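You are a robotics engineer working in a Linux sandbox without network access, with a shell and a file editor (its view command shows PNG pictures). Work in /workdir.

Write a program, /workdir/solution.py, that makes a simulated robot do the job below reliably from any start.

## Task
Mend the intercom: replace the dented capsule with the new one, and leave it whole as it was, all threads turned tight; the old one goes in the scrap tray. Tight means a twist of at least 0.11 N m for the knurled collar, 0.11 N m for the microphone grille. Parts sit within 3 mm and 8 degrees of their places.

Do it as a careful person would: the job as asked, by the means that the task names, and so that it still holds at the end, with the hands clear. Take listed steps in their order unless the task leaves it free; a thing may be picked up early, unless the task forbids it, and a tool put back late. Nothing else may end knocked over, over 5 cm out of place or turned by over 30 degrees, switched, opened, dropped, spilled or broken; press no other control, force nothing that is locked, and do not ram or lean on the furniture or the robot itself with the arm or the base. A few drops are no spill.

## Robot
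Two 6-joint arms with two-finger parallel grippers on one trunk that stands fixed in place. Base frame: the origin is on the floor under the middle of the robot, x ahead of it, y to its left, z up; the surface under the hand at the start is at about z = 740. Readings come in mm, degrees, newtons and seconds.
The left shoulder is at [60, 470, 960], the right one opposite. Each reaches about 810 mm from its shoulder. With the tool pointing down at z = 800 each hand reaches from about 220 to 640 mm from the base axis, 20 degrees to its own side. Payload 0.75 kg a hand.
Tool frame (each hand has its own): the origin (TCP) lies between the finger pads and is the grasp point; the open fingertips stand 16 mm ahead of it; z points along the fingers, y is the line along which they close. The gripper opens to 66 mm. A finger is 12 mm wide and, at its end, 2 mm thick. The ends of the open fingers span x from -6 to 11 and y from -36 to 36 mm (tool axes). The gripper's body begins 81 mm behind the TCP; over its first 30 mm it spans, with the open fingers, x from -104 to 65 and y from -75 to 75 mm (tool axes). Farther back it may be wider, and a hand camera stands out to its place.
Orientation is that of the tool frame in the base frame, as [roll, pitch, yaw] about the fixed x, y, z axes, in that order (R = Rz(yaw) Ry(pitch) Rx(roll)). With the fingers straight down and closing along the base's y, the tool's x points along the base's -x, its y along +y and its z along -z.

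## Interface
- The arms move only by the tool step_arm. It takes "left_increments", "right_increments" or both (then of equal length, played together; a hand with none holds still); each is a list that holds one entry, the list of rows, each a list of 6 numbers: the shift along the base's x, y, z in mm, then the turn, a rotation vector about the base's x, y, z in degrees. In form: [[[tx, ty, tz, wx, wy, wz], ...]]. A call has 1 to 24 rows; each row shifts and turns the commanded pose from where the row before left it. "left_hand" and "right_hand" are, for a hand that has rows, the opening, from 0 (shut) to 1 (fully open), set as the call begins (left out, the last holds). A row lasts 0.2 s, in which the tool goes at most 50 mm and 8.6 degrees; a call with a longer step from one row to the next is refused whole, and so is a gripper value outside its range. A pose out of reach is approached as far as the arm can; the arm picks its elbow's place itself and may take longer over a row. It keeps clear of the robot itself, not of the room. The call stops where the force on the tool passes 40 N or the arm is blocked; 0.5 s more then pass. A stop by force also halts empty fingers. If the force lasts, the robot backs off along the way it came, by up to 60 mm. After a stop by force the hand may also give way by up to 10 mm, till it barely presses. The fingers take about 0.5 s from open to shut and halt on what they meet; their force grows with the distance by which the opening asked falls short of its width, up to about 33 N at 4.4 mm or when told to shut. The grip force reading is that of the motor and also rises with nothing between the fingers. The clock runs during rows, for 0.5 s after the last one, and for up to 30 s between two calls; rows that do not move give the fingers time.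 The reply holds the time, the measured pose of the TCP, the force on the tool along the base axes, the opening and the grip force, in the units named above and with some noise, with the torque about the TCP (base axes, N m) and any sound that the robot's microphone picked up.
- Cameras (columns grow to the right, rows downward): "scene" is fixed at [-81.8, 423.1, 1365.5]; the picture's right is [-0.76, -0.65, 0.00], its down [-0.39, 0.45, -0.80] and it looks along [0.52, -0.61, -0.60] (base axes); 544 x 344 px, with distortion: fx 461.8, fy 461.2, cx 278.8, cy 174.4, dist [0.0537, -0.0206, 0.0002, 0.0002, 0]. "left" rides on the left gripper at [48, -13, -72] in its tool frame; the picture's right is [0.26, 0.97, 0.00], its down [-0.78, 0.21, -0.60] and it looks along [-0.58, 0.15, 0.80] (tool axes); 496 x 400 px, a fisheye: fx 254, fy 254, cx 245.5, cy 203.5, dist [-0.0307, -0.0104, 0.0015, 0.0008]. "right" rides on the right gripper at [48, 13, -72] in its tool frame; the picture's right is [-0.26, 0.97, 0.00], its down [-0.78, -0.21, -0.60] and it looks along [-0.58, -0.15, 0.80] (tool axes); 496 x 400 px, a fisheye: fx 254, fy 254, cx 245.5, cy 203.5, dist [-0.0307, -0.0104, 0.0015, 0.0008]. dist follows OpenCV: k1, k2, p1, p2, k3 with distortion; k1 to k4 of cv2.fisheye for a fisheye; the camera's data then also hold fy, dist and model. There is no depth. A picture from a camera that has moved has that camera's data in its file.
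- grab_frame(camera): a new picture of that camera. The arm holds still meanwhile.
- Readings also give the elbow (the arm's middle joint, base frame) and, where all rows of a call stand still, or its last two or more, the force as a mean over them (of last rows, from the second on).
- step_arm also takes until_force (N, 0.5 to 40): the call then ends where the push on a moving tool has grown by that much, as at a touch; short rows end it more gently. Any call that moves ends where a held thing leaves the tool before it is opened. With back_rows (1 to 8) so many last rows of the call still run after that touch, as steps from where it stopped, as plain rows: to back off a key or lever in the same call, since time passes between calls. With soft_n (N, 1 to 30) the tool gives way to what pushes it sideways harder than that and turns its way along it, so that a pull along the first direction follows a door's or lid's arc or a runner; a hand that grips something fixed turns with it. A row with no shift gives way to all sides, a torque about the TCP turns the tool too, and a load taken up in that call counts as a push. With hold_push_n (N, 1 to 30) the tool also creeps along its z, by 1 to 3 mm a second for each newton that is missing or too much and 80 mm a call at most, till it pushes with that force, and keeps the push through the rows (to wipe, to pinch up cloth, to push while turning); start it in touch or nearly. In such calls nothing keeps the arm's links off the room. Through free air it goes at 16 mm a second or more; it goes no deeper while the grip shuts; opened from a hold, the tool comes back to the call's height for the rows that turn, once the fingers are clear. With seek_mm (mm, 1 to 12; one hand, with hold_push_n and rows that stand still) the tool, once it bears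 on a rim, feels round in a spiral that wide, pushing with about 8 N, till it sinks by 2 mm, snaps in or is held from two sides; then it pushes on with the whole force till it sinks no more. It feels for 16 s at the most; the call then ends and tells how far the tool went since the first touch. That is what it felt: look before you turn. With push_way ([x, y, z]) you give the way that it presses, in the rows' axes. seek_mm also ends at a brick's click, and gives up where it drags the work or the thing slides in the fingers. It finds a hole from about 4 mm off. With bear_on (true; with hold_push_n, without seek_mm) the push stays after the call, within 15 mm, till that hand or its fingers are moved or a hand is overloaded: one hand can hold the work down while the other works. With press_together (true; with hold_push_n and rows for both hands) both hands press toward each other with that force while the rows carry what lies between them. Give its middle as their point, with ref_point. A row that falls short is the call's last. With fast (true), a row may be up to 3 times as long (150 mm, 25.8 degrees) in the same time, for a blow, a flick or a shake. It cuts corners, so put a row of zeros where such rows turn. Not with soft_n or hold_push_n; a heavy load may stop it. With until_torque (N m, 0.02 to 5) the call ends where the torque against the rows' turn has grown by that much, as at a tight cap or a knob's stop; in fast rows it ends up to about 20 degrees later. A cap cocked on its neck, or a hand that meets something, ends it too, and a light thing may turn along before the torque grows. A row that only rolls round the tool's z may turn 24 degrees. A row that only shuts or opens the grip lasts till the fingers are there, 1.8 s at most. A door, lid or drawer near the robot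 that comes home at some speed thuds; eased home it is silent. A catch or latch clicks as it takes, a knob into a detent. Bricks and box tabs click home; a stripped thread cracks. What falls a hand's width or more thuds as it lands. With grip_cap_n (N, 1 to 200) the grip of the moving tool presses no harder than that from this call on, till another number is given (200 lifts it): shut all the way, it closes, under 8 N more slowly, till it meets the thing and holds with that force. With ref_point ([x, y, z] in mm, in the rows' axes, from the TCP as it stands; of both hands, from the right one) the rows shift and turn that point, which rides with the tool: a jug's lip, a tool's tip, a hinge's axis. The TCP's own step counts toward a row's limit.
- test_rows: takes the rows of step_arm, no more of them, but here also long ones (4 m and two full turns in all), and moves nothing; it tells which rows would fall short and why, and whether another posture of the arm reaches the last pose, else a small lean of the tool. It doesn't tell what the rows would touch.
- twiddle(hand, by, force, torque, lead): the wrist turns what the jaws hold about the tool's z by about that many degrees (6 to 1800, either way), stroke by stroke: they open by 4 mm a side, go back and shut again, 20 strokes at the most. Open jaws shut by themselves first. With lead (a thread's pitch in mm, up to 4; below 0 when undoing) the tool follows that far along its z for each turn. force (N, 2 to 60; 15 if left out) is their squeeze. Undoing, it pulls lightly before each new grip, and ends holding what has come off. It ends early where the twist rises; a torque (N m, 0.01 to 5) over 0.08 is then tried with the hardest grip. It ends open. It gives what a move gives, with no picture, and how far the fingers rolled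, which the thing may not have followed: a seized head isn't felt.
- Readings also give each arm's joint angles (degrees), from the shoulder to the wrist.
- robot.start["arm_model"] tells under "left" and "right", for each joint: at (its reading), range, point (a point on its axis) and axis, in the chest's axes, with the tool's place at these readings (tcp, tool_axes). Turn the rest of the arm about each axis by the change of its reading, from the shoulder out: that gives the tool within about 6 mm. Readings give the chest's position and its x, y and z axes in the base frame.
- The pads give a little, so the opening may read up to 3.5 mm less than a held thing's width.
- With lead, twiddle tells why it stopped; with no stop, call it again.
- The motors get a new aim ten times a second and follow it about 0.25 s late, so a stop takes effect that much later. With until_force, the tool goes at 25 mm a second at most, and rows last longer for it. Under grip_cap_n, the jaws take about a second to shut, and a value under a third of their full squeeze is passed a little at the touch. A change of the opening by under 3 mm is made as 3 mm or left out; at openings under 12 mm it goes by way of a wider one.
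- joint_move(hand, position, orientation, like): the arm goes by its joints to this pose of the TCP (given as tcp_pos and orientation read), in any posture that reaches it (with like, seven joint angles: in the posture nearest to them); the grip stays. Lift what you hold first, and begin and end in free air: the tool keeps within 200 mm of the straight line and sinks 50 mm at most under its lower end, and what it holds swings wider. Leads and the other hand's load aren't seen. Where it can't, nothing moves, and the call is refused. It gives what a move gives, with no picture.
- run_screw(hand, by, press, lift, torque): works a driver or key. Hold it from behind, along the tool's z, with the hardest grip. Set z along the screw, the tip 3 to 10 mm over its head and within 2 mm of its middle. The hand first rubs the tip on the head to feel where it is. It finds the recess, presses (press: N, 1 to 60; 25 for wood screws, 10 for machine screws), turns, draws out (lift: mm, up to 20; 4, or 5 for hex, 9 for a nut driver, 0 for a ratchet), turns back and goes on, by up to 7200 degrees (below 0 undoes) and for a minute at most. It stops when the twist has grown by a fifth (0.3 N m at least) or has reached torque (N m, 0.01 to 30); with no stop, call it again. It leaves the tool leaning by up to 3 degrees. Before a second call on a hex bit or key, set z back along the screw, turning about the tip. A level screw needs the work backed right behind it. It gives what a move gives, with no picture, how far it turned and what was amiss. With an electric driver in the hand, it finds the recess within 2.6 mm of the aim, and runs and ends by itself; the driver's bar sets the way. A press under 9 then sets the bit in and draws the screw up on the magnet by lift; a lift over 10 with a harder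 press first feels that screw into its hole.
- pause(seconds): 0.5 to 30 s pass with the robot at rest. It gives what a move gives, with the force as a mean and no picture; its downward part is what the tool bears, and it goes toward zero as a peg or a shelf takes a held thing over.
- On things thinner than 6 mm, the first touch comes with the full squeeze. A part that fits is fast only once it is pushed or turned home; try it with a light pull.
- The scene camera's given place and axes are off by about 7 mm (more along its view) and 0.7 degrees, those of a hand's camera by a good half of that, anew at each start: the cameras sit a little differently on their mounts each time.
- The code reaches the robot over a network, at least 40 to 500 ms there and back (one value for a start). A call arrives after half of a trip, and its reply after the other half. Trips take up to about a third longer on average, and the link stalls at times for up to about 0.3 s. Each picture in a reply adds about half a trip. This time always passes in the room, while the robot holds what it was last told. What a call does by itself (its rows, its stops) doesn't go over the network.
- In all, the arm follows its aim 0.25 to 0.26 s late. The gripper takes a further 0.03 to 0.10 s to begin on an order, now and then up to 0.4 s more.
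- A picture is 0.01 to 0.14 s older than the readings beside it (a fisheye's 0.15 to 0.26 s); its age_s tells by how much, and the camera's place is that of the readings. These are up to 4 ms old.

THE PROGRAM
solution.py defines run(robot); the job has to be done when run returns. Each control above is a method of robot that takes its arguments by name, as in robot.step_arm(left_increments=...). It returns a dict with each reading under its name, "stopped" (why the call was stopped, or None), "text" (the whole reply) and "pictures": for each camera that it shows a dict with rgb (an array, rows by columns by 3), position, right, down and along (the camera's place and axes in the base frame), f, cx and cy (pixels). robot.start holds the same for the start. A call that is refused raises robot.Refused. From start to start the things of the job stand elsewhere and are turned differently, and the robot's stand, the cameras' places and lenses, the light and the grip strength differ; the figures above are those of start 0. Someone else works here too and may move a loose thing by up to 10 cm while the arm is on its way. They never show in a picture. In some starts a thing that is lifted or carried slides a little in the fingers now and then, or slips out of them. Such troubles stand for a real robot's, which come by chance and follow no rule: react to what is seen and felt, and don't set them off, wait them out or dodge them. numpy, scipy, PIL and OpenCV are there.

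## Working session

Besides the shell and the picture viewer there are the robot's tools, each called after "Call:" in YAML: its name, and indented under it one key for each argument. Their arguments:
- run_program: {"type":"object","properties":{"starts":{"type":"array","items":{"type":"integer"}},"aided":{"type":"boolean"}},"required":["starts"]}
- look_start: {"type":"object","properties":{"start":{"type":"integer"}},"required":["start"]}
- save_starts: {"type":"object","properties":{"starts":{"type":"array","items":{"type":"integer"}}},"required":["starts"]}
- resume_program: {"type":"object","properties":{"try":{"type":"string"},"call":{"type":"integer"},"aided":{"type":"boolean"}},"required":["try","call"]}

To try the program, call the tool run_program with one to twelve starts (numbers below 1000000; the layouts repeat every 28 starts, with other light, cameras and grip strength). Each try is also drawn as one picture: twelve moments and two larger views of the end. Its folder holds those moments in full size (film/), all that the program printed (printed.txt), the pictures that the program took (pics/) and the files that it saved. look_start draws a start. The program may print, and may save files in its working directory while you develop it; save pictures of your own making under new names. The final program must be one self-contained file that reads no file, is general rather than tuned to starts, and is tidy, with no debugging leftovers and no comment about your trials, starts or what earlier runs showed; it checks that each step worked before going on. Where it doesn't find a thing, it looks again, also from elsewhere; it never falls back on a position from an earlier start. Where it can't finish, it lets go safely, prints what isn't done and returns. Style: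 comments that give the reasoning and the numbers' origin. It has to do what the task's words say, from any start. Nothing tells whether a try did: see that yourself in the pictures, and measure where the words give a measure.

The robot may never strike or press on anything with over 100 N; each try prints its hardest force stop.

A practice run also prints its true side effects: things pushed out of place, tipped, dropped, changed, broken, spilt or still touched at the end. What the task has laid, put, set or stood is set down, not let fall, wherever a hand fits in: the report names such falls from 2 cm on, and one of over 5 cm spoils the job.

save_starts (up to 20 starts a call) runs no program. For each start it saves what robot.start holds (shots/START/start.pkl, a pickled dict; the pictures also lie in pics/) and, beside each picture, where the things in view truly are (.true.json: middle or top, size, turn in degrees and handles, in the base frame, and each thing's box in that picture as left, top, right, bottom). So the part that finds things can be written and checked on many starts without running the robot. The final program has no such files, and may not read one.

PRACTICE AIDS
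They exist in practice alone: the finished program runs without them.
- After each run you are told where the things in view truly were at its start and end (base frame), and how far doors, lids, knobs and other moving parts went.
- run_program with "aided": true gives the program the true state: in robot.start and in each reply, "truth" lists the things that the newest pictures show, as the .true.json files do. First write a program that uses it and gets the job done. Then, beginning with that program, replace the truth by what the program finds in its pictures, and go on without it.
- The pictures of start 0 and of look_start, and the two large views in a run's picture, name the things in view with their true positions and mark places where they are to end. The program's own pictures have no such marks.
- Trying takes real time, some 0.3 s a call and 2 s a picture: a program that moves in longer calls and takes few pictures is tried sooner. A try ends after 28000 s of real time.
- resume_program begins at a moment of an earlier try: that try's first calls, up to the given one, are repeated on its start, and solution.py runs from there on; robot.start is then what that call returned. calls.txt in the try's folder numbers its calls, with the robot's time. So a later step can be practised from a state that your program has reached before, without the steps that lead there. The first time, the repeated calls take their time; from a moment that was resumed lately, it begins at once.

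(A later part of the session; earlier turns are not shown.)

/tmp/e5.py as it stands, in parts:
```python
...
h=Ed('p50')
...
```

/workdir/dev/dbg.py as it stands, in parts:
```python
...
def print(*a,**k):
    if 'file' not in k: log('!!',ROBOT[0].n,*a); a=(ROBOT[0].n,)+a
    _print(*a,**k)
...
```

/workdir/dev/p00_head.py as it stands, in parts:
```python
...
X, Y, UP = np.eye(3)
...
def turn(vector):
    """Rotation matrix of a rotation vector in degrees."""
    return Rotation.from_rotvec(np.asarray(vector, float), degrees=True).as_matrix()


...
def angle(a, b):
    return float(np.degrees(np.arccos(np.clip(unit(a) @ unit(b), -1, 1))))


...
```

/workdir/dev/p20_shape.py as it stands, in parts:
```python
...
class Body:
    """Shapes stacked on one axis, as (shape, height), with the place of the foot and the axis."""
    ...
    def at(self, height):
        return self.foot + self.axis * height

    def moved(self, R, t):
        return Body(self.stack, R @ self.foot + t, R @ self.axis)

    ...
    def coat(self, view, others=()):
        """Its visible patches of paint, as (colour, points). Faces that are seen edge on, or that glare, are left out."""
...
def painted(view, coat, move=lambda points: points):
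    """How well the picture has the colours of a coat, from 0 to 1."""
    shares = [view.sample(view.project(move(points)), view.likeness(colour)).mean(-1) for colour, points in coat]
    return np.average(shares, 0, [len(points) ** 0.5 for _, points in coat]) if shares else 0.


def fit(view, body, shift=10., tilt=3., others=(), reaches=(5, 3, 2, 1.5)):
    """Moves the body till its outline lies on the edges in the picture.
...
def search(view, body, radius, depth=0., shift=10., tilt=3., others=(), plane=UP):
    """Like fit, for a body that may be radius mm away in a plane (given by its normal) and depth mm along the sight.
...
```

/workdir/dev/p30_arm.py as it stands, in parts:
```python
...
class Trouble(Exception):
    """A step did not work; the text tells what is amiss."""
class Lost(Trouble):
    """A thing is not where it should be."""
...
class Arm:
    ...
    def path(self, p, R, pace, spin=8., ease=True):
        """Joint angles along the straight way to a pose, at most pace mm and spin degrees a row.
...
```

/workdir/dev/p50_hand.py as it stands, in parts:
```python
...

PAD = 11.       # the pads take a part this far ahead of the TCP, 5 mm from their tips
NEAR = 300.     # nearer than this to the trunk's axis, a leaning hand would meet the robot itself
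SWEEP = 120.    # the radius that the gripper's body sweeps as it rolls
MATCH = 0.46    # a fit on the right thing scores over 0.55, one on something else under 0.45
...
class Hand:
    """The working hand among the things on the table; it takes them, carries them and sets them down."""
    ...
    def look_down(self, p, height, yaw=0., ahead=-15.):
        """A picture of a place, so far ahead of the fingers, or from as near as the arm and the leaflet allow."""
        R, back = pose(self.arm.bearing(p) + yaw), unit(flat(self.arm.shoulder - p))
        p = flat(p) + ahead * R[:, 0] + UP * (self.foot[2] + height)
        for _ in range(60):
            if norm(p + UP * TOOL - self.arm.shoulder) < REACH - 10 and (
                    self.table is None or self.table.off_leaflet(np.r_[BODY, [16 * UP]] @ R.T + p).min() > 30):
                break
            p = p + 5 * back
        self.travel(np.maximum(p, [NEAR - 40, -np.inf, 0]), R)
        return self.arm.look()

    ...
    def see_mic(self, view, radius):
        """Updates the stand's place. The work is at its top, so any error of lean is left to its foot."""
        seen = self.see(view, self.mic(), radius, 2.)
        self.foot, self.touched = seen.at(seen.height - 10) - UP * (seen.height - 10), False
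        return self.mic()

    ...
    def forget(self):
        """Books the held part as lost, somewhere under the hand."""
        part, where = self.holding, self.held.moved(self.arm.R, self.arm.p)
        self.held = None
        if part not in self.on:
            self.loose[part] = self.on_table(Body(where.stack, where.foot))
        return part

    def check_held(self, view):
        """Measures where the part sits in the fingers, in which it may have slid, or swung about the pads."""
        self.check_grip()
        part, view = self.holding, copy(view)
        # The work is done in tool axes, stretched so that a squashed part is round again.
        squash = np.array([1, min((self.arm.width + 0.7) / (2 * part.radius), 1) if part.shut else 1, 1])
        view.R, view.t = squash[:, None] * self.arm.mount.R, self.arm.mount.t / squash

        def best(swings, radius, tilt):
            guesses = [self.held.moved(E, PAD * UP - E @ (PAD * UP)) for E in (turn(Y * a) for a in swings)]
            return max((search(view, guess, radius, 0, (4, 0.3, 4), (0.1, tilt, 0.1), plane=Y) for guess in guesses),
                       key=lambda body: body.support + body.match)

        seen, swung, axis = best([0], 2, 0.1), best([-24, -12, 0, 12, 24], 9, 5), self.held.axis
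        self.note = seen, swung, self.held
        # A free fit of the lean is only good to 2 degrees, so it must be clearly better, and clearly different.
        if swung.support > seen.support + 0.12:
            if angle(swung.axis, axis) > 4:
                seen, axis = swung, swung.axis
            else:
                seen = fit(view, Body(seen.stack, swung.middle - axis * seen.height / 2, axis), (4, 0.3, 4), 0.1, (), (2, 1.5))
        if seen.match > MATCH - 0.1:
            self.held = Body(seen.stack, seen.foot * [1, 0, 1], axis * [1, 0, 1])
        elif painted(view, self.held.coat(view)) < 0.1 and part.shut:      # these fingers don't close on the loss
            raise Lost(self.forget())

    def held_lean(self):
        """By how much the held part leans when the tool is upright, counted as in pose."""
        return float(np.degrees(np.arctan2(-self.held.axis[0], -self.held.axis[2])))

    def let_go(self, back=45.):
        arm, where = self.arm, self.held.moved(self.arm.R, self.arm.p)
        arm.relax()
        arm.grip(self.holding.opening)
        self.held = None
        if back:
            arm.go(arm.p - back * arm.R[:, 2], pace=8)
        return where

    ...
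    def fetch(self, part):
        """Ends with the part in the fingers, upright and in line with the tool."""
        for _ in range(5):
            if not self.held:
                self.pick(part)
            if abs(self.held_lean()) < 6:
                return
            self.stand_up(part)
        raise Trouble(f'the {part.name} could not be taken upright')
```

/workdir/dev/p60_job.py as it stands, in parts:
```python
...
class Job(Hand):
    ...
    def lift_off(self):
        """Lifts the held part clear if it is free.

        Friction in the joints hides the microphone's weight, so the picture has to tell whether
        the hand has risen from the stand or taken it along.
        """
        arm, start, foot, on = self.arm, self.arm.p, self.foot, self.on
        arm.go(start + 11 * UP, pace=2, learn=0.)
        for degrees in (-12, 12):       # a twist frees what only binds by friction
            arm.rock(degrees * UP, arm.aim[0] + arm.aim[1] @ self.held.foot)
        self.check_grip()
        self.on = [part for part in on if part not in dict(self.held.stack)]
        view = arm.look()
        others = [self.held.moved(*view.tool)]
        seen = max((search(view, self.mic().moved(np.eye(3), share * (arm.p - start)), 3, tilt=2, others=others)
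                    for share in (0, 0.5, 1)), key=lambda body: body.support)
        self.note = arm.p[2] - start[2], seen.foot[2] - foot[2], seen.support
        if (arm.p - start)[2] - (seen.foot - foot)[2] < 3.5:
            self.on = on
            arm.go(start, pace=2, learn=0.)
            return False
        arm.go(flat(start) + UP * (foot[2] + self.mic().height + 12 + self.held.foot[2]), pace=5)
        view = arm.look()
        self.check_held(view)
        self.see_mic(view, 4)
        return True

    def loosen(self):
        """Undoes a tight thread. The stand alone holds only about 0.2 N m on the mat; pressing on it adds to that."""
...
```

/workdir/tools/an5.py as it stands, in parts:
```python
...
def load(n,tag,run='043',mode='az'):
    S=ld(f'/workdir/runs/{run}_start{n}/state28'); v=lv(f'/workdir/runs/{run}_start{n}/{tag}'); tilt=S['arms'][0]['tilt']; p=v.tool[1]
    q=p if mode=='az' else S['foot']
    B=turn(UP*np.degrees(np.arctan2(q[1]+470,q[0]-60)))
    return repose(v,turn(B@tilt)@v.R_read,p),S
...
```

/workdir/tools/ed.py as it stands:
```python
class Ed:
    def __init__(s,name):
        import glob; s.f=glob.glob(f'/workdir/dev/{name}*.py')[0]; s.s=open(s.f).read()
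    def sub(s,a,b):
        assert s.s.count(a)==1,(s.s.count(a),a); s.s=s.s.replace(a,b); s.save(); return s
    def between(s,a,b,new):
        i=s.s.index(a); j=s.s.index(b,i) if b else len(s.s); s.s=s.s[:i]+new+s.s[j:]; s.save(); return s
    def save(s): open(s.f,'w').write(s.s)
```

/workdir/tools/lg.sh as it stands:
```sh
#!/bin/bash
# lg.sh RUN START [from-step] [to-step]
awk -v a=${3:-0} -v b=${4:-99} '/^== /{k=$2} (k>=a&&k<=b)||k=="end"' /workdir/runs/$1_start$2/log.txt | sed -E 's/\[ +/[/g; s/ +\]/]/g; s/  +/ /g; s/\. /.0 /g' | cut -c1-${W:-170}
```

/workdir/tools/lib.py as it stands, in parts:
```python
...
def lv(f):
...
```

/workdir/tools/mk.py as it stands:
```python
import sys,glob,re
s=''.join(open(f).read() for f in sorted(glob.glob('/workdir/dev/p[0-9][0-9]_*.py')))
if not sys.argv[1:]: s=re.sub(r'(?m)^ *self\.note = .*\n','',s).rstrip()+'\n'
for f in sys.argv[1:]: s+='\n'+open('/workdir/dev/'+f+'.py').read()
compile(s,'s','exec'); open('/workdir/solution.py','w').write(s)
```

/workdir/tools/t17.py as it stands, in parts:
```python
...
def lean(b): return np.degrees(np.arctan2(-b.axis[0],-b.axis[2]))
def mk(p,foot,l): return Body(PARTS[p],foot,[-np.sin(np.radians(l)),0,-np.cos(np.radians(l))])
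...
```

```bash
cd /workdir && python3 - <<'EOF'
import sys; sys.path.insert(0,'tools')
from ed import Ed
e=Ed('p50')
e.between('        def best(swings, radius, tilt):','    def held_lean(self):','''        def best(swings, radius, tilt, slides=(0,)):
            guesses = [Body(self.held.stack, self.held.at(-slid), axis).moved(E, PAD * UP - E @ (PAD * UP))
                       for E in (turn(Y * a) for a in swings) for slid in slides]
            return max((search(view, guess, radius, 0, (4, 0.3, 4), (0.1, tilt, 0.1), plane=Y) for guess in guesses),
                       key=lambda body: body.support + body.match)

        seen, swung = best([0], 2, 0.1), best([-24, -12, 0, 12, 24], 9, 5)
        if swung.support < 0.6 and axis[2] < -0.9:      # held upright it scores more, unless it has slid far down
            swung = best([-24, -12, 0, 12, 24], 9, 5, np.arange(0, part.height / 2 + 1, 9))
        self.note = seen, swung, self.held
        # A free fit of the lean is only good to 2 degrees, so it must be clearly better, and clearly different.
        if swung.support > seen.support + 0.12:
            if angle(swung.axis, axis) > 4:
                seen, axis = swung, swung.axis
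            else:
                seen = fit(view, Body(seen.stack, swung.middle - axis * seen.height / 2, axis), (4, 0.3, 4), 0.1, (), (2, 1.5))
        beyond = (TIP * UP - seen.foot) @ axis > seen.height        # then what is seen lies below the fingers
        if seen.match > MATCH - 0.1 and not beyond:
            self.held = Body(seen.stack, seen.foot * [1, 0, 1], axis * [1, 0, 1])
        elif part.shut and (beyond or painted(view, self.held.coat(view)) < 0.1):   # these fingers don't close on the loss
            raise Lost(self.forget())

''')
e.sub("part, view = self.holding, copy(view)","part, axis, view = self.holding, self.held.axis, copy(view)")
e.sub("    def let_go(self, back=45.):",'''    def held_well(self, lean):
        """Whether the held part leans by less than this, and has not slid down by a quarter of its height."""
        part = self.holding
        return abs(self.held_lean()) < lean and self.held.foot[2] < PAD + part.grip + max(part.height / 4, 4)

    def let_go(self, back=45.):''')
e.sub("            if abs(self.held_lean()) < 6:\n","            if self.held_well(6):\n")
e.sub("PAD = 11.       # the pads take a part this far ahead of the TCP, 5 mm from their tips\n","TIP = 16.       # the fingertips stand this far ahead of the TCP\nPAD = 11.       # and the pads take a part this far ahead of it\n")
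e.sub("[16 * UP]","[TIP * UP]")
e=Ed('p60')
e.sub("""            self.check_held(view)
            self.see_mic(view, 22 if gap > 20 else 3)
""","""            self.check_held(view)
            if not self.held_well(15):
                raise Trouble(f'the {part.name} has shifted in the fingers')
            self.see_mic(view, 22 if gap > 20 else 3)
""")
EOF
cat > tools/t18.py <<'EOF'
from t17 import *
class A: pass
for d,n,p,foot,l in cases:
    v=lv(f'/workdir/runs/{d}/{n}'); h=Hand.__new__(Hand); h.arm=A(); h.arm.width=v.width; h.arm.mount=A(); h.arm.mount.R,h.arm.mount.t=v.mount; h.arm.R,h.arm.p=v.tool
    h.on=[]; h.loose={}; h.table=A(); h.table.z=740; h.held=mk(p,foot,l); t=time.time()
    try: h.check_held(v); r=f'{h.held.foot} {h.held_lean():.0f} well {h.held_well(6)}'
    except Lost: r='LOST'
    print(d,n,p,f'{time.time()-t:.1f}s',r,' '.join(f'<{b.foot[[0,2]]} l{lean(b):.0f} {b.support:.2f} {b.match:.2f}>' for b in h.note[:2]))
EOF
cd tools && python3 t18.py
```

```text
070_start61 1094 grille 1.5s [ 1.82 -0.   50.95] 0 well True <[ 1.95 37.18] l0 0.32 0.55> <[ 1.71 50.99] l-0 0.72 0.81>
070_start61 1132 grille 1.7s [ 0.32 -0.   62.77] 0 well False <[-0.82 41.74] l-0 0.25 0.43> <[ 0.42 62.72] l0 0.70 0.75>
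070_start61 1136 grille 1.4s [ 6.67 -0.   62.15] 7 well False <[ 0.07 37.86] l0 0.23 0.46> <[ 6.67 62.15] l7 0.65 0.76>
070_start61 1154 grille 1.2s [ 0.  0. 59.] 0 well False <[-2.67 57.87] l0 0.28 0.51> <[17.78 70.29] l22 0.52 0.67>
070_start61 1157 grille 1.2s [23.62  0.   62.08] 23 well False <[-2.01 54.99] l-0 0.36 0.56> <[23.62 62.08] l23 0.50 0.65>
070_start61 1191 grille 1.1s [ 0.  0. 59.] 0 well False <[-0.17 55.61] l0 0.29 0.51> <[-14.35  89.27] l-12 0.49 0.65>
070_start61 1250 grille 0.3s [29.89 -0.   13.82] 73 well False <[24.75 25.14] l63 0.54 0.69> <[29.89 13.82] l73 0.67 0.77>
069_start43 619 pop 0.5s [ 3.2  0.  22.4] 0 well True <[ 3.04 22.09] l-0 0.14 0.17> <[ 9.46 44.  ] l-1 0.22 0.45>
070_start67 609 pop 0.5s LOST <[ 6.31 21.92] l0 0.17 0.25> <[ 6.62 46.95] l-9 0.59 0.77>
067_start18 791 grille 0.3s [ 14.44   0.   -13.51] 149 well False <[ 14.44 -13.51] l149 0.48 0.65> <[ 15.05 -13.49] l146 0.51 0.67>
067_start18 938 grille 0.3s [22.1   0.   27.93] 55 well False <[22.1  27.93] l55 0.47 0.64> <[19.07 37.16] l50 0.53 0.68>
070_start62 144 new 0.3s [13.71 -0.   19.65] 57 well False <[13.71 19.65] l57 0.42 0.56> <[14.82 18.31] l69 0.46 0.65>
070_start71 65 new 0.3s [15.63  0.   17.35] 60 well False <[15.63 17.35] l60 0.35 0.53> <[16.67 15.85] l65 0.43 0.63>
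069_start50 918 dented 0.5s [-6.31  0.   32.  ] 0 well True <[-6.31 32.  ] l0 0.44 0.37> <[ 0.19 25.47] l1 0.51 0.41>
070_start55 869 dented 0.6s [ 6.23 -0.   31.85] 0 well True <[ 6.23 31.85] l-0 0.55 0.39> <[ 9.52 28.6 ] l11 0.54 0.46>
```

```bash
cd /workdir && cp runs/070_start61/step11_1080.pkl st.pkl && echo "def run(robot): drive(robot,'/workdir/st.pkl',12)" > dev/go1.py && python3 tools/mk.py dbg go1 && head -3 runs/070_start61/calls.txt && sed -n '1078,1083p' runs/070_start61/calls.txt | cut -c1-150; ls runs/070_start61 | grep -v view | head -30
```

```text
1 0.8 s joint_move
2 2.1 s step_arm
3 5.9 s step_arm
1078 1581.3 s step_arm
1079 1583.0 s step_arm
1080 1583.2 s grab_frame
1081 1583.8 s test_rows
1082 1585.1 s step_arm
1083 1586.6 s step_arm
calls.txt
film
film.png
log.txt
pics
printed.txt
solution.py
step0_0.pkl
step10_1023.pkl
step11_1080.pkl
step12_1471.pkl
step13_1473.pkl
step1_28.pkl
step2_380.pkl
step3_380.pkl
step4_454.pkl
step5_492.pkl
step6_563.pkl
step7_613.pkl
step8_658.pkl
step9_848.pkl
```

Call:
resume_program:
  try: "070_start61"
  call: 1080
  aided: true

```text
start 61: the program ran to its end; ended at 1926 s after 253 calls; force stops 0; side effects: none; picture: runs/071_start61/film.png
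truly, at the start (base frame, mm): intercom microphone middle [362.0, -67.0, 778.0], turned -66.0 degrees; new capsule middle [533.0, -323.0, 752.0], turned 55.0 degrees; microphone grille middle [362.0, -67.0, 831.0], turned -66.0 degrees; scrap tray top [428.0, 132.0, 744.0], turned -100.0 degrees; scrap tray middle [428.0, 132.0, 751.0], turned -100.0 degrees; capsule board middle [458.0, -310.0, 748.0], turned -95.0 degrees; intercom leaflet middle [647.0, -157.0, 873.0], turned -91.0 degrees; t-shirt middle [598.0, 355.0, 751.0], its own corners (two of the hem, then the upper outer ends) [[755.0, 400.0, 749.0], [755.0, 308.0, 750.0], [653.0, 255.0, 750.0], [653.0, 456.0, 750.0]], the middle of its top edge [781.0, 355.0, 742.0], 29% lying open
truly, at the end (base frame, mm): intercom microphone middle [361.0, -68.0, 778.0], turned -63.0 degrees; new capsule middle [361.0, -68.0, 824.0], turned -110.0 degrees; microphone grille middle [361.0, -68.0, 831.0], turned -179.0 degrees; dented capsule middle [379.0, -383.0, 755.0], turned -103.0 degrees; scrap tray top [428.0, 132.0, 744.0], turned -100.0 degrees; scrap tray middle [428.0, 132.0, 751.0], turned -100.0 degrees; intercom leaflet middle [647.0, -157.0, 873.0], turned -91.0 degrees; capsule board middle [458.0, -310.0, 748.0], turned -95.0 degrees
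1333 done 1333 1925
```

```bash
cd /workdir && W=170 tools/lg.sh 071 61 11 12 | grep -v " see " | head -40
```

```text
== 11 put on the grille call 1080 t 0 [interco 361 -68 778 y-63 t0]
 choose of 84 cost 0+1 [439.7 -155.7 778.3] yaw 40 lean 0 side 0
 1098 shut grille [0.3 -0.0 37.4] w 48.1 p [439.6 -155.0 778.1] q [1.6 53.8 -1.8]
 1100 held grille [1.7 -0.0 52.7] 0.0 w 47.4 <[1.8 0.1 -1.5] 0 0.28 0.50> <[0.7 -0.1 15.7] -0 0.71 0.80> [microph 439 -159 781 y-21 t0]
 choose of 330 cost 0+1 [411.3 -168.9 794.] yaw 41 lean -0 side 0
 1105 held grille [1.7 -0.0 52.7] 0.0 w 47.4 <[-0.0 -0.1 0.] 0 0.75 0.82> <[0.1 -0.1 -0.1] 0 0.74 0.82> [microph 410 -173 790 y-19 t1]
 1112 feel True 801.6->793.4 of 786.0 0.1/2 -1.2/2 -1.0/2 -0.8/2 -0.6/1 0.3/7 lat [-0.4 -0.7]
 1115 let go grille [410.0 -170.9 740.7] [-0.0 0.]
 1120 inspect grille [410.0 -170.9 769.8] -> [410.9 -171.8 769.] tilt 0 gap -1 0.79 [microph 412 -175 768 y-20 t0]
 choose of 84 cost 6+0 [411.0 -171.8 778.5] yaw -50 lean 0 side 0
 1139 shut grille [-0.2 0.0 38.9] w 47.4 p [410.2 -171.6 779.8] q [1.6 49.8 88.7]
 1141 held grille [2.0 -0.0 63.8] -0.5 w 47.4 <[1.7 0.0 2.7] -0 0.20 0.40> <[2.1 -0.1 24.9] -1 0.78 0.80> [microph 410 -172 774 y-20 t0]
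 choose of 330 cost 0+0 [411.9 -168.4 805.] yaw 41 lean 0 side 0
 1145 held grille [1.9 -0.0 63.8] -0.5 w 47.4 <[-0.0 -0.0 0.] -0 0.79 0.85> <[0.2 -0.0 -0.1] -0 0.79 0.85> [microph 411 -175 790 y71 t0]
 1153 feel True 812.8->804.1 of 797.0 0.5/0 1.4/2 0.3/1 0.6/2 -0.3/1 -0.1/5 1.3/6 lat [0.6 0.3]
 1156 let go grille [411.0 -169.8 740.3] [-0.1 -0.1]
 1161 inspect grille [410.9 -169.8 769.8] -> [411.1 -170.0 768.5] tilt 1 gap -1 0.79 [microph 412 -174 768 y71 t0]
 choose of 84 cost 6+0 [410.9 -169.8 778.] yaw -49 lean 0 side 0
 1175 shut grille [-0.3 -0.0 38.5] w 47.4 p [410.4 -169.9 778.5] q [1.7 48.6 88.]
 1177 held grille [-0.9 0.0 37.9] -0.3 w 47.4 <[-0.5 0.0 -0.6] -0 0.82 0.83> <[-0.8 -0.0 -0.5] -1 0.84 0.84> [microph 410 -174 798 y71 t0]
 1181 held grille [-0.7 -0.0 37.9] -0.3 w 47.4 <[0.1 -0.0 -0.] -0 0.85 0.85> <[0.1 -0.0 -0.] -0 0.85 0.86> [microph 362 -68 905 y173 t1]
 1186 held grille [-0.7 -0.0 37.9] -0.3 w 47.4 <[-0.0 -0.0 0.] -0 0.84 0.86> <[-0.1 -0.0 0.] -0 0.83 0.85> [microph 361 -68 888 y173 t1]
 1193 held grille [-0.7 -0.0 37.8] -0.3 w 47.4 <[0.1 -0.1 -0.1] -0 0.78 0.83> <[0.0 -0.1 -0.1] -0 0.78 0.83> [microph 362 -68 882 y173 t0]
 1198 held grille [-0.7 -0.0 37.9] -0.3 w 47.4 <[-0.1 -0.0 0.1] -0 0.76 0.82> <[-0.1 -0.0 0.1] -0 0.74 0.81> [microph 362 -68 881 y174 t0]
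 1219 feel False 891.7->849.9 of 850.0 -1.0/2 -0.3/2 -0.5/1 -0.8/1 -0.5/2 -0.2/2 -0.3/1 -0.7/1 -0.1/2 lat [-0.7 -0.7]
 1219 short 1.69
 1227 feel True 850.2->842.9 of 837.1 -1.6/1 -0.2/3 0.7/4 0.2/2 2.1/7 lat [-0.4 0.3]
 1227 short -0.41
 lowered True sag [-0.06, 0.03, -0.06, 0.05, 0.21, -0.17] [0.11, 0.09, -0.07, -0.1, 0.13, -0.07]
 1230 let go grille [358.9 -63.2 805.] [-0.2 0.]
 1232 sit grille [-0.0 0.0 0.2] 0.8 0.84
 1244 shut grille [-0.4 -0.0 37.8] w 48.8 p [358.8 -63.0 843.1] q [1.0 64.4 -161.3]
 1245 push -14 False [358.8 -62.9 842.5] F [3.8 5.2 19.3]
 1269 let go grille [359.3 -63.3 801.8] [-0.4 -0.4]
 1276 shut grille [0.4 0.0 38.3] w 47.6 p [358.3 -63.8 842.6] q [1.0 63.9 -160.9]
 1277 push -14 False [358.3 -63.8 842.3] F [4.4 5.4 16.9]
 1301 let go grille [358.9 -63.7 802.3] [-0.4 -0.2]
 1310 shut grille [0.0 -0.0 37.6] w 47.8 p [358.2 -63.4 841.] q [0.6 64.0 -160.2]
 1311 push -14 False [358.4 -63.7 840.1] F [3.8 5.7 17.7]
 1329 let go grille [358.6 -63.3 802.] [-0.4 -0.7]
```

```bash
cd /workdir && python3 tools/mk.py dbg go
```

```text
(no output)
```

Call:
run_program:
  starts: [85,86,87,88,91,92,94,98,100,101,102,105]
  aided: true

```text
start 85: the program ran to its end; ended at 1351 s after 928 calls; force stops 0; side effects: none; picture: runs/072_start85/film.png
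truly, at the start (base frame, mm): intercom microphone middle [366.0, -116.0, 778.0], turned -90.0 degrees; new capsule middle [405.0, -291.0, 764.0], turned 58.0 degrees; microphone grille middle [366.0, -116.0, 831.0], turned -90.0 degrees; scrap tray top [431.0, 114.0, 744.0], turned -68.0 degrees; capsule board middle [411.0, -267.0, 748.0], turned -102.0 degrees; scrap tray middle [431.0, 114.0, 751.0], turned -68.0 degrees; intercom leaflet middle [675.0, -35.0, 873.0], turned -103.0 degrees
truly, at the end (base frame, mm): intercom microphone middle [370.0, -117.0, 778.0], turned -91.0 degrees; new capsule middle [370.0, -117.0, 825.0], turned 64.0 degrees; microphone grille middle [370.0, -117.0, 831.0], turned -26.0 degrees; dented capsule middle [418.0, 98.0, 756.0], turned 143.0 degrees; scrap tray top [431.0, 114.0, 744.0], turned -68.0 degrees; scrap tray middle [431.0, 114.0, 751.0], turned -68.0 degrees; intercom leaflet middle [675.0, -35.0, 873.0], turned -103.0 degrees; capsule board middle [420.0, -266.0, 748.0], turned -102.0 degrees; t-shirt middle [598.0, 405.0, 751.0], its own corners (two of the hem, then the upper outer ends) [[755.0, 450.0, 749.0], [755.0, 358.0, 750.0], [653.0, 305.0, 750.0], [653.0, 506.0, 750.0]], the middle of its top edge [781.0, 405.0, 742.0], 29% lying open
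427 Trying again, since the knurled collar is not where it was.
928 done 928 1349

start 86: the program ran to its end; ended at 1346 s after 818 calls; force stops 0; side effects: none; picture: runs/072_start86/film.png
truly, at the start (base frame, mm): intercom microphone middle [323.0, -152.0, 778.0], turned -114.0 degrees; new capsule middle [387.0, -310.0, 763.0], turned -118.0 degrees; microphone grille middle [323.0, -152.0, 831.0], turned -114.0 degrees; scrap tray top [368.0, 76.0, 744.0], turned -74.0 degrees; scrap tray middle [368.0, 76.0, 751.0], turned -74.0 degrees; capsule board middle [415.0, -342.0, 748.0], turned -81.0 degrees; intercom leaflet middle [623.0, -176.0, 873.0], turned -79.0 degrees; t-shirt middle [548.0, 305.0, 751.0], its own corners (two of the hem, then the upper outer ends) [[705.0, 350.0, 749.0], [705.0, 258.0, 750.0], [603.0, 205.0, 750.0], [603.0, 406.0, 750.0]], the middle of its top edge [731.0, 305.0, 742.0], 29% lying open
truly, at the end (base frame, mm): intercom microphone middle [324.0, -153.0, 778.0], turned -105.0 degrees; new capsule middle [324.0, -153.0, 825.0], turned -85.0 degrees; microphone grille middle [324.0, -153.0, 831.0], turned -65.0 degrees; dented capsule middle [374.0, 80.0, 759.0], turned -102.0 degrees; scrap tray top [369.0, 77.0, 744.0], turned -74.0 degrees; scrap tray middle [369.0, 77.0, 751.0], turned -74.0 degrees; t-shirt middle [548.0, 305.0, 751.0], its own corners (two of the hem, then the upper outer ends) [[705.0, 350.0, 749.0], [705.0, 258.0, 750.0], [603.0, 205.0, 750.0], [603.0, 406.0, 750.0]], the middle of its top edge [731.0, 305.0, 742.0], 29% lying open; intercom leaflet middle [623.0, -176.0, 873.0], turned -79.0 degrees; capsule board middle [416.0, -343.0, 748.0], turned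 -81.0 degrees
818 done 818 1343

start 87: the program ran to its end; ended at 1302 s after 824 calls; force stops 0; side effects: none; picture: runs/072_start87/film.png
truly, at the start (base frame, mm): intercom microphone middle [353.0, -125.0, 778.0], turned -112.0 degrees; new capsule middle [449.0, -303.0, 763.0], turned 119.0 degrees; microphone grille middle [353.0, -125.0, 831.0], turned -112.0 degrees; scrap tray top [433.0, 108.0, 744.0], turned -87.0 degrees; capsule board middle [406.0, -295.0, 748.0], turned -64.0 degrees; intercom leaflet middle [621.0, -153.0, 873.0], turned -86.0 degrees; scrap tray middle [433.0, 108.0, 751.0], turned -87.0 degrees
truly, at the end (base frame, mm): intercom microphone middle [352.0, -126.0, 778.0], turned -111.0 degrees; new capsule middle [352.0, -126.0, 825.0], turned 156.0 degrees; microphone grille middle [352.0, -126.0, 831.0], turned -46.0 degrees; dented capsule middle [424.0, 97.0, 756.0], turned 135.0 degrees; scrap tray top [432.0, 108.0, 744.0], turned -87.0 degrees; scrap tray middle [432.0, 108.0, 751.0], turned -87.0 degrees; t-shirt middle [548.0, 355.0, 751.0], its own corners (two of the hem, then the upper outer ends) [[705.0, 401.0, 749.0], [705.0, 309.0, 750.0], [603.0, 255.0, 750.0], [603.0, 456.0, 750.0]], the middle of its top edge [731.0, 355.0, 742.0], 29% lying open; intercom leaflet middle [621.0, -153.0, 873.0], turned -86.0 degrees; capsule board middle [405.0, -295.0, 748.0], turned -64.0 degrees
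824 done 824 1300

start 88: the program ran to its end; ended at 1258 s after 923 calls; force stops 0; side effects: none; picture: runs/072_start88/film.png
truly, at the start (base frame, mm): intercom microphone middle [388.0, -207.0, 778.0], turned -109.0 degrees; new capsule middle [372.0, -431.0, 752.0], turned 176.0 degrees; microphone grille middle [388.0, -207.0, 831.0], turned -109.0 degrees; scrap tray top [414.0, 4.0, 744.0], turned -117.0 degrees; scrap tray middle [414.0, 4.0, 751.0], turned -117.0 degrees; intercom leaflet middle [621.0, -125.0, 873.0], turned -85.0 degrees; capsule board middle [402.0, -359.0, 748.0], turned -99.0 degrees; t-shirt middle [548.0, 305.0, 751.0], its own corners (two of the hem, then the upper outer ends) [[705.0, 350.0, 749.0], [705.0, 258.0, 750.0], [603.0, 205.0, 750.0], [603.0, 406.0, 750.0]], the middle of its top edge [731.0, 305.0, 742.0], 29% lying open
truly, at the end (base frame, mm): intercom microphone middle [386.0, -210.0, 778.0], turned -109.0 degrees; new capsule middle [386.0, -210.0, 825.0], turned -37.0 degrees; microphone grille middle [386.0, -210.0, 831.0], turned -38.0 degrees; dented capsule middle [409.0, 6.0, 759.0], turned 145.0 degrees; scrap tray top [415.0, 5.0, 744.0], turned -117.0 degrees; scrap tray middle [415.0, 5.0, 751.0], turned -117.0 degrees; intercom leaflet middle [621.0, -125.0, 873.0], turned -85.0 degrees; t-shirt middle [548.0, 305.0, 751.0], its own corners (two of the hem, then the upper outer ends) [[705.0, 350.0, 749.0], [705.0, 258.0, 750.0], [603.0, 205.0, 750.0], [603.0, 406.0, 750.0]], the middle of its top edge [731.0, 305.0, 742.0], 29% lying open; capsule board middle [402.0, -359.0, 748.0], turned -99.0 degrees
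923 done 923 1256

start 91: the program ran to its end; ended at 1166 s after 879 calls; force stops 0; side effects: none; picture: runs/072_start91/film.png
truly, at the start (base frame, mm): intercom microphone middle [272.0, -240.0, 778.0], turned -37.0 degrees; new capsule middle [396.0, -342.0, 763.0], turned -15.0 degrees; microphone grille middle [272.0, -240.0, 831.0], turned -37.0 degrees; scrap tray top [376.0, -3.0, 744.0], turned -93.0 degrees; scrap tray middle [376.0, -3.0, 751.0], turned -93.0 degrees; capsule board middle [426.0, -342.0, 748.0], turned -87.0 degrees; intercom leaflet middle [613.0, -151.0, 873.0], turned -95.0 degrees
truly, at the end (base frame, mm): intercom microphone middle [269.0, -243.0, 778.0], turned -36.0 degrees; new capsule middle [269.0, -243.0, 825.0], turned 7.0 degrees; microphone grille middle [269.0, -243.0, 831.0], turned 0.0 degrees; dented capsule middle [376.0, -3.0, 759.0], turned -23.0 degrees; scrap tray top [376.0, -3.0, 744.0], turned -93.0 degrees; scrap tray middle [376.0, -3.0, 751.0], turned -93.0 degrees; intercom leaflet middle [613.0, -151.0, 873.0], turned -95.0 degrees; capsule board middle [426.0, -342.0, 748.0], turned -87.0 degrees; t-shirt middle [548.0, 305.0, 751.0], its own corners (two of the hem, then the upper outer ends) [[705.0, 351.0, 749.0], [705.0, 259.0, 750.0], [603.0, 205.0, 750.0], [603.0, 406.0, 750.0]], the middle of its top edge [731.0, 305.0, 742.0], 29% lying open
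879 done 879 1165

start 92: the program ran to its end; ended at 1424 s after 817 calls; force stops 0; side effects: none; picture: runs/072_start92/film.png
truly, at the start (base frame, mm): intercom microphone middle [270.0, -243.0, 778.0], turned -114.0 degrees; new capsule middle [391.0, -269.0, 763.0], turned -179.0 degrees; microphone grille middle [270.0, -243.0, 831.0], turned -114.0 degrees; scrap tray top [380.0, 96.0, 744.0], turned -109.0 degrees; scrap tray middle [380.0, 96.0, 751.0], turned -109.0 degrees; intercom leaflet middle [626.0, -51.0, 873.0], turned -101.0 degrees; capsule board middle [418.0, -298.0, 748.0], turned -87.0 degrees
truly, at the end (base frame, mm): intercom microphone middle [270.0, -248.0, 778.0], turned -118.0 degrees; new capsule middle [270.0, -248.0, 825.0], turned -168.0 degrees; microphone grille middle [270.0, -248.0, 831.0], turned -44.0 degrees; dented capsule middle [382.0, 97.0, 759.0], turned -102.0 degrees; scrap tray top [380.0, 96.0, 744.0], turned -109.0 degrees; scrap tray middle [380.0, 96.0, 751.0], turned -109.0 degrees; intercom leaflet middle [626.0, -51.0, 873.0], turned -101.0 degrees; t-shirt middle [548.0, 355.0, 751.0], its own corners (two of the hem, then the upper outer ends) [[705.0, 401.0, 749.0], [705.0, 309.0, 750.0], [603.0, 255.0, 750.0], [603.0, 456.0, 750.0]], the middle of its top edge [731.0, 355.0, 742.0], 29% lying open; capsule board middle [419.0, -300.0, 748.0], turned -87.0 degrees
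817 done 817 1421

start 94: the program ran to its end; ended at 1220 s after 841 calls; force stops 0; side effects: none; picture: runs/072_start94/film.png
truly, at the start (base frame, mm): intercom microphone middle [431.0, -144.0, 778.0], turned -137.0 degrees; new capsule middle [450.0, -328.0, 763.0], turned 128.0 degrees; microphone grille middle [431.0, -144.0, 831.0], turned -137.0 degrees; scrap tray top [430.0, 51.0, 744.0], turned -76.0 degrees; scrap tray middle [430.0, 51.0, 751.0], turned -76.0 degrees; capsule board middle [447.0, -300.0, 748.0], turned -70.0 degrees; intercom leaflet middle [661.0, -96.0, 873.0], turned -81.0 degrees
truly, at the end (base frame, mm): intercom microphone middle [431.0, -146.0, 778.0], turned -128.0 degrees; new capsule middle [431.0, -146.0, 825.0], turned 155.0 degrees; microphone grille middle [431.0, -146.0, 831.0], turned -74.0 degrees; dented capsule middle [430.0, 56.0, 759.0], turned -117.0 degrees; scrap tray top [430.0, 51.0, 744.0], turned -76.0 degrees; scrap tray middle [430.0, 51.0, 751.0], turned -76.0 degrees; intercom leaflet middle [661.0, -96.0, 873.0], turned -81.0 degrees; capsule board middle [447.0, -300.0, 748.0], turned -70.0 degrees; t-shirt middle [598.0, 355.0, 751.0], its own corners (two of the hem, then the upper outer ends) [[755.0, 400.0, 749.0], [755.0, 308.0, 750.0], [653.0, 255.0, 750.0], [653.0, 456.0, 750.0]], the middle of its top edge [781.0, 355.0, 742.0], 29% lying open
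841 done 841 1218

start 98: the program ran to its end; ended at 1263 s after 802 calls; force stops 0; side effects: none; picture: runs/072_start98/film.png
truly, at the start (base frame, mm): intercom microphone middle [368.0, -101.0, 778.0], turned -124.0 degrees; new capsule middle [444.0, -293.0, 763.0], turned -173.0 degrees; microphone grille middle [368.0, -101.0, 831.0], turned -124.0 degrees; scrap tray top [417.0, 85.0, 744.0], turned -95.0 degrees; scrap tray middle [417.0, 85.0, 751.0], turned -95.0 degrees; intercom leaflet middle [616.0, -67.0, 873.0], turned -99.0 degrees; capsule board middle [409.0, -314.0, 748.0], turned -81.0 degrees; t-shirt middle [548.0, 355.0, 751.0], its own corners (two of the hem, then the upper outer ends) [[705.0, 400.0, 749.0], [705.0, 308.0, 750.0], [603.0, 255.0, 750.0], [603.0, 456.0, 750.0]], the middle of its top edge [731.0, 355.0, 742.0], 29% lying open
truly, at the end (base frame, mm): intercom microphone middle [370.0, -104.0, 778.0], turned -124.0 degrees; new capsule middle [370.0, -104.0, 825.0], turned 155.0 degrees; microphone grille middle [370.0, -104.0, 831.0], turned -39.0 degrees; dented capsule middle [419.0, 63.0, 756.0], turned 151.0 degrees; scrap tray top [417.0, 85.0, 744.0], turned -95.0 degrees; scrap tray middle [417.0, 85.0, 751.0], turned -95.0 degrees; intercom leaflet middle [616.0, -67.0, 873.0], turned -99.0 degrees; t-shirt middle [548.0, 355.0, 751.0], its own corners (two of the hem, then the upper outer ends) [[705.0, 400.0, 749.0], [705.0, 308.0, 750.0], [603.0, 255.0, 750.0], [603.0, 456.0, 750.0]], the middle of its top edge [731.0, 355.0, 742.0], 29% lying open; capsule board middle [408.0, -315.0, 748.0], turned -81.0 degrees
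802 done 802 1261

start 100: the program ran to its end; ended at 1221 s after 839 calls; force stops 0; side effects: none; picture: runs/072_start100/film.png
truly, at the start (base frame, mm): intercom microphone middle [319.0, -102.0, 778.0], turned -77.0 degrees; new capsule middle [493.0, -324.0, 763.0], turned 73.0 degrees; microphone grille middle [319.0, -102.0, 831.0], turned -77.0 degrees; scrap tray top [459.0, 61.0, 744.0], turned -94.0 degrees; scrap tray middle [459.0, 61.0, 751.0], turned -94.0 degrees; capsule board middle [455.0, -299.0, 748.0], turned -77.0 degrees
truly, at the end (base frame, mm): intercom microphone middle [316.0, -104.0, 778.0], turned -74.0 degrees; new capsule middle [316.0, -104.0, 825.0], turned 69.0 degrees; microphone grille middle [316.0, -104.0, 831.0], turned -4.0 degrees; dented capsule middle [447.0, 46.0, 756.0], turned -29.0 degrees; scrap tray top [460.0, 63.0, 744.0], turned -94.0 degrees; scrap tray middle [460.0, 63.0, 751.0], turned -94.0 degrees; intercom leaflet middle [677.0, -128.0, 873.0], turned -100.0 degrees; capsule board middle [455.0, -299.0, 748.0], turned -77.0 degrees; t-shirt middle [598.0, 355.0, 751.0], its own corners (two of the hem, then the upper outer ends) [[755.0, 401.0, 749.0], [755.0, 309.0, 750.0], [653.0, 255.0, 750.0], [653.0, 456.0, 750.0]], the middle of its top edge [781.0, 355.0, 742.0], 29% lying open
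839 done 839 1219

start 101: the program ran to its end; ended at 1164 s after 858 calls; force stops 0; side effects: none; picture: runs/072_start101/film.png
truly, at the start (base frame, mm): intercom microphone middle [433.0, -110.0, 778.0], turned -147.0 degrees; new capsule middle [504.0, -258.0, 755.0], turned -46.0 degrees; microphone grille middle [433.0, -110.0, 831.0], turned -147.0 degrees; scrap tray top [437.0, 67.0, 744.0], turned -99.0 degrees; scrap tray middle [437.0, 67.0, 751.0], turned -99.0 degrees; capsule board middle [464.0, -304.0, 748.0], turned -104.0 degrees
truly, at the end (base frame, mm): intercom microphone middle [430.0, -111.0, 778.0], turned -145.0 degrees; new capsule middle [430.0, -111.0, 825.0], turned -88.0 degrees; microphone grille middle [430.0, -111.0, 831.0], turned -91.0 degrees; dented capsule middle [423.0, 52.0, 756.0], turned -16.0 degrees; scrap tray top [437.0, 67.0, 744.0], turned -99.0 degrees; scrap tray middle [437.0, 67.0, 751.0], turned -99.0 degrees; intercom leaflet middle [672.0, -69.0, 873.0], turned -100.0 degrees; capsule board middle [464.0, -304.0, 748.0], turned -104.0 degrees; t-shirt middle [598.0, 355.0, 751.0], its own corners (two of the hem, then the upper outer ends) [[755.0, 400.0, 749.0], [755.0, 308.0, 750.0], [653.0, 255.0, 750.0], [653.0, 456.0, 750.0]], the middle of its top edge [781.0, 355.0, 742.0], 29% lying open
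858 done 858 1162

start 102: the program ran to its end; ended at 1081 s after 832 calls; force stops 0; side effects: none; picture: runs/072_start102/film.png
truly, at the start (base frame, mm): intercom microphone middle [352.0, -200.0, 778.0], turned -55.0 degrees; new capsule middle [415.0, -330.0, 763.0], turned -69.0 degrees; microphone grille middle [352.0, -200.0, 831.0], turned -55.0 degrees; scrap tray top [434.0, 82.0, 744.0], turned -94.0 degrees; scrap tray middle [434.0, 82.0, 751.0], turned -94.0 degrees; capsule board middle [447.0, -351.0, 748.0], turned -89.0 degrees; intercom leaflet middle [667.0, -185.0, 873.0], turned -89.0 degrees; t-shirt middle [598.0, 305.0, 751.0], its own corners (two of the hem, then the upper outer ends) [[755.0, 351.0, 749.0], [755.0, 259.0, 750.0], [653.0, 205.0, 750.0], [653.0, 406.0, 750.0]], the middle of its top edge [781.0, 305.0, 742.0], 29% lying open
truly, at the end (base frame, mm): intercom microphone middle [353.0, -201.0, 778.0], turned -54.0 degrees; new capsule middle [353.0, -201.0, 825.0], turned -50.0 degrees; microphone grille middle [353.0, -201.0, 831.0], turned 39.0 degrees; dented capsule middle [418.0, 60.0, 756.0], turned -31.0 degrees; scrap tray top [434.0, 83.0, 744.0], turned -94.0 degrees; scrap tray middle [434.0, 83.0, 751.0], turned -94.0 degrees; t-shirt middle [598.0, 305.0, 751.0], its own corners (two of the hem, then the upper outer ends) [[755.0, 351.0, 749.0], [755.0, 259.0, 750.0], [653.0, 205.0, 750.0], [653.0, 406.0, 750.0]], the middle of its top edge [781.0, 305.0, 742.0], 29% lying open; intercom leaflet middle [667.0, -185.0, 873.0], turned -89.0 degrees; capsule board middle [448.0, -351.0, 748.0], turned -89.0 degrees
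832 done 832 1080

start 105: the program ran to its end; ended at 1189 s after 861 calls; force stops 0; side effects: none; picture: runs/072_start105/film.png
truly, at the start (base frame, mm): intercom microphone middle [389.0, -153.0, 778.0], turned -117.0 degrees; new capsule middle [440.0, -327.0, 763.0], turned 83.0 degrees; microphone grille middle [389.0, -153.0, 831.0], turned -117.0 degrees; scrap tray top [373.0, 129.0, 744.0], turned -92.0 degrees; scrap tray middle [373.0, 129.0, 751.0], turned -92.0 degrees; capsule board middle [416.0, -302.0, 748.0], turned -96.0 degrees; intercom leaflet middle [628.0, -75.0, 873.0], turned -87.0 degrees; t-shirt middle [548.0, 355.0, 751.0], its own corners (two of the hem, then the upper outer ends) [[705.0, 401.0, 749.0], [705.0, 309.0, 750.0], [603.0, 255.0, 750.0], [603.0, 456.0, 750.0]], the middle of its top edge [731.0, 355.0, 742.0], 29% lying open
truly, at the end (base frame, mm): intercom microphone middle [390.0, -154.0, 778.0], turned -118.0 degrees; new capsule middle [390.0, -154.0, 825.0], turned 107.0 degrees; microphone grille middle [390.0, -154.0, 831.0], turned -35.0 degrees; dented capsule middle [363.0, 104.0, 756.0], turned 165.0 degrees; scrap tray top [374.0, 130.0, 744.0], turned -92.0 degrees; scrap tray middle [374.0, 130.0, 751.0], turned -92.0 degrees; intercom leaflet middle [628.0, -75.0, 873.0], turned -87.0 degrees; t-shirt middle [548.0, 355.0, 751.0], its own corners (two of the hem, then the upper outer ends) [[705.0, 401.0, 749.0], [705.0, 309.0, 750.0], [603.0, 255.0, 750.0], [603.0, 456.0, 750.0]], the middle of its top edge [731.0, 355.0, 742.0], 29% lying open; capsule board middle [416.0, -302.0, 748.0], turned -96.0 degrees
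861 done 861 1188
```

```bash
cd /workdir && python3 tools/sm.py 072 | cut -c1-220; cat > tools/hid.py <<'EOF'
"""last true pose of each part relative to the mic, from the views"""
import sys,glob,pickle,re,numpy as np
for d in sorted(glob.glob(f'/workdir/runs/{sys.argv[1]}_*')):
    last={}; first={}
    for f in sorted(glob.glob(d+'/*.view'),key=lambda f:int(re.search(r'(\d+)\.view',f)[1])):
        T={t['name']:t for t in pickle.load(open(f,'rb'))['truth'] or [] if 'centre' in t}
        m=T.get('intercom microphone')
        if not m: continue
        for k,t in T.items():
            if any(s in k for s in('ring','collar','filter','new cap','grille','dented')):
                r=np.array(t['centre'])-m['centre']
                if np.hypot(*r[:2])<6:
                    last[k]=(int(re.search(r'(\d+)\.view',f)[1]),r,t.get('tilt')); first.setdefault(k,last[k])
    print(d[-12:],' '.join(f"{k.split()[-1][:5]} {first[k][1][2]:.0f}>{v[1][0]:.0f},{v[1][1]:.0f},{v[1][2]:.0f} t{v[2]}" for k,v in sorted(last.items()) if 'dent' not in k))
EOF
python3 tools/hid.py 072
```

```text
85 tray 10,-18 z756; lift 15 4 9 9; short 3 ~-0|23 ~15 1|1 14 ~8 0|1|2 0; sit n0/.73 s1/.69 k-2/.11 k1/.78 k2/.83 p0/.85 g0/.85 g0/.86; tw 55:27* 51:53*; snap 18
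      !! 427 Trying again, since the knurled collar is not where it was.
      >> 661 step_arm stopped in row 1 (right hand): the held thing left the tool; the commanded pose is now the measured one
      >> 662 joint_move stopped (right hand): the held thing left the tool; the commanded pose is now the measured one
86 tray -2,6 z759; lift 12 12 11 14; short -0|0|2 12 ~7 0|-0|1 2 ~-1; sit n-0/.81 s1/.7 k3/.87 k1/.81 p0/.91 g0/.79 g0/.81; tw 51:23* 59:67*; snap 14
      >> 526 step_arm stopped in row 1 (right hand): the held thing left the tool; the commanded pose is now the measured one
87 tray 11,-9 z756; lift 12 11 10 12; short -0|22 ~18 17 ~11 11 ~2 -1|1 -0|-1|2 -0; sit n0/.74 s2/.8 k3/.86 k1/.85 p0/.84 g0/.85 g0/.84; tw 53:26* 54:25*; snap 14
      >> 561 step_arm stopped in row 1 (right hand): the held thing left the tool; the commanded pose is now the measured one
88 tray 2,-6 z759; lift 15 12 12 11; short -0|22 ~15 1|0 0|0|1 -0; sit n0/.75 s2/.68 k4/.79 k2/.85 p0/.95 g0/.89 g-0/.88; tw 53:27* 56:34*; snap 26
      >> 641 step_arm stopped in row 1 (right hand): the held thing left the tool; the commanded pose is now the measured one
91 tray -0,0 z759; lift 13 11 11 11; short 5 ~5 5 ~5 5 ~4 5 -1|1|2 -0|-0|2 1; sit n-0/.73 s0/.74 k0/.82 k1/.8 p-0/.88 g0/.67 g0/.65; tw 56:52* 55:50*; snap 26
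      >> 599 step_arm stopped in row 1 (right hand): the held thing left the tool; the commanded pose is now the measured one
92 tray -2,2 z759; lift 11 11 12 12; short -0|0|2 12 ~8 -0|-0|1 0; sit n0/.8 s1/.74 k3/.87 k2/.81 p0/.84 g0/.88 g0/.87; tw 52:33* 55:54*; snap 14
      >> 533 step_arm stopped in row 1 (right hand): the held thing left the tool; the commanded pose is now the measured one
94 tray -5,1 z759; lift 12 11 10 11; short -0|0|2 -0|-2|2 2 ~-1; sit n0/.8 s2/.72 k0/.77 k2/.81 p1/.88 g0/.88 g0/.88; tw 52:25* 56:36*; snap 14
      >> 547 step_arm stopped in row 1 (right hand): the held thing left the tool; the commanded pose is now the measured one
98 tray 22,4 z756; lift 13 15 12 11; short -0|0|2 12 ~7 -0|0|2 -0; sit n0/.8 s1/.75 k4/.84 k2/.82 p0/.85 g0/.89 g0/.87; tw 53:24* 53:23*; snap 14
100 tray 18,-12 z756; lift 12 11 13 10; short 5 ~4 -1|0|3 -0|-1|17 ~8 1 0; sit n-0/.82 s4/.78 k1/.88 k1/.84 p-0/.86 g0/.86 g0/.88; tw 55:26* 52:23*; snap 30
      >> 572 step_arm stopped in row 1 (right hand): the held thing left the tool; the commanded pose is now the measured one
101 tray 17,-11 z756; lift 8 11 9 11; short 0|21 ~14 -0|2 -0|-1|0 -0; sit n-0/.83 s4/.71 k3/.83 k0/.79 p0/.9 g0/.89 g0/.89; tw 54:50* 53:53*; snap 18
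      >> 586 step_arm stopped in row 1 (right hand): the held thing left the tool; the commanded pose is now the measured one
102 tray 24,-14 z756; lift 10 11 11 12; short -0|-0|1 -1|0|1 -0; sit n0/.82 s0/.83 k3/.88 k1/.89 p1/.87 g0/.7 g0/.87; tw 56:23* 54:24*; snap 30
      >> 550 step_arm stopped in row 1 (right hand): the held thing left the tool; the commanded pose is now the measured one
105 tray 26,-10 z756; lift 12 7 13 12; short -0|1|2 0|1|2 -0; sit n-0/.83 s0/.73 k2/.8 k2/.78 p0/.89 g0/.79 g0/.76; tw 55:32* 53:55*; snap 10
      >> 591 step_arm stopped in row 1 (right hand): the held thing left the tool; the commanded pose is now the measured one
072_start100 colla 40>0,0,40 t0 grill 53>0,0,53 t0 capsu 80>0,0,47 t0 filte 60>0,1,60 t0 ring 43>0,0,43 t0
072_start101 colla 40>0,0,40 t0 grill 53>0,0,53 t0 capsu 81>0,0,47 t0 filte 60>0,1,60 t0 ring 43>0,0,43 t0
072_start102 colla 40>0,0,40 t0 grill 53>0,0,53 t0 capsu 79>0,0,47 t0 filte 60>-1,-1,61 t0 ring 43>0,-1,43 t0
072_start105 colla 40>0,0,40 t0 grill 53>0,0,53 t0 capsu 79>0,0,47 t0 filte 60>-1,0,60 t0 ring 43>-1,-1,43 t0
/072_start85 colla 40>0,0,40 t0 grill 53>0,0,53 t0 capsu 88>0,0,47 t0 filte 60>-1,0,60 t0 ring 43>0,0,43 t0
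/072_start86 colla 40>0,0,40 t0 grill 53>0,0,53 t0 capsu 78>0,0,47 t0 filte 60>0,1,61 t0 ring 43>0,0,43 t0
/072_start87 colla 40>0,0,40 t0 grill 53>0,0,53 t0 capsu 78>0,0,47 t0 filte 60>0,0,61 t0 ring 43>1,0,43 t0
/072_start88 colla 40>0,0,40 t0 grill 53>0,0,53 t0 capsu 78>0,0,47 t0 filte 60>1,0,60 t0 ring 43>0,1,43 t0
/072_start91 colla 40>0,0,40 t0 grill 53>0,0,53 t0 capsu 79>0,0,47 t0 filte 60>0,0,60 t0 ring 43>0,-1,43 t0
/072_start92 colla 40>0,0,40 t0 grill 53>0,0,53 t0 capsu 80>0,0,47 t0 filte 60>0,0,60 t0 ring 43>0,0,43 t0
/072_start94 colla 40>0,0,40 t0 grill 53>0,0,53 t0 capsu 78>0,0,47 t0 filte 60>0,0,61 t0 ring 43>0,-1,43 t0
/072_start98 colla 40>0,0,40 t0 grill 53>0,0,53 t0 capsu 79>0,0,47 t0 filte 60>0,0,60 t0 ring 43>0,0,43 t0
```

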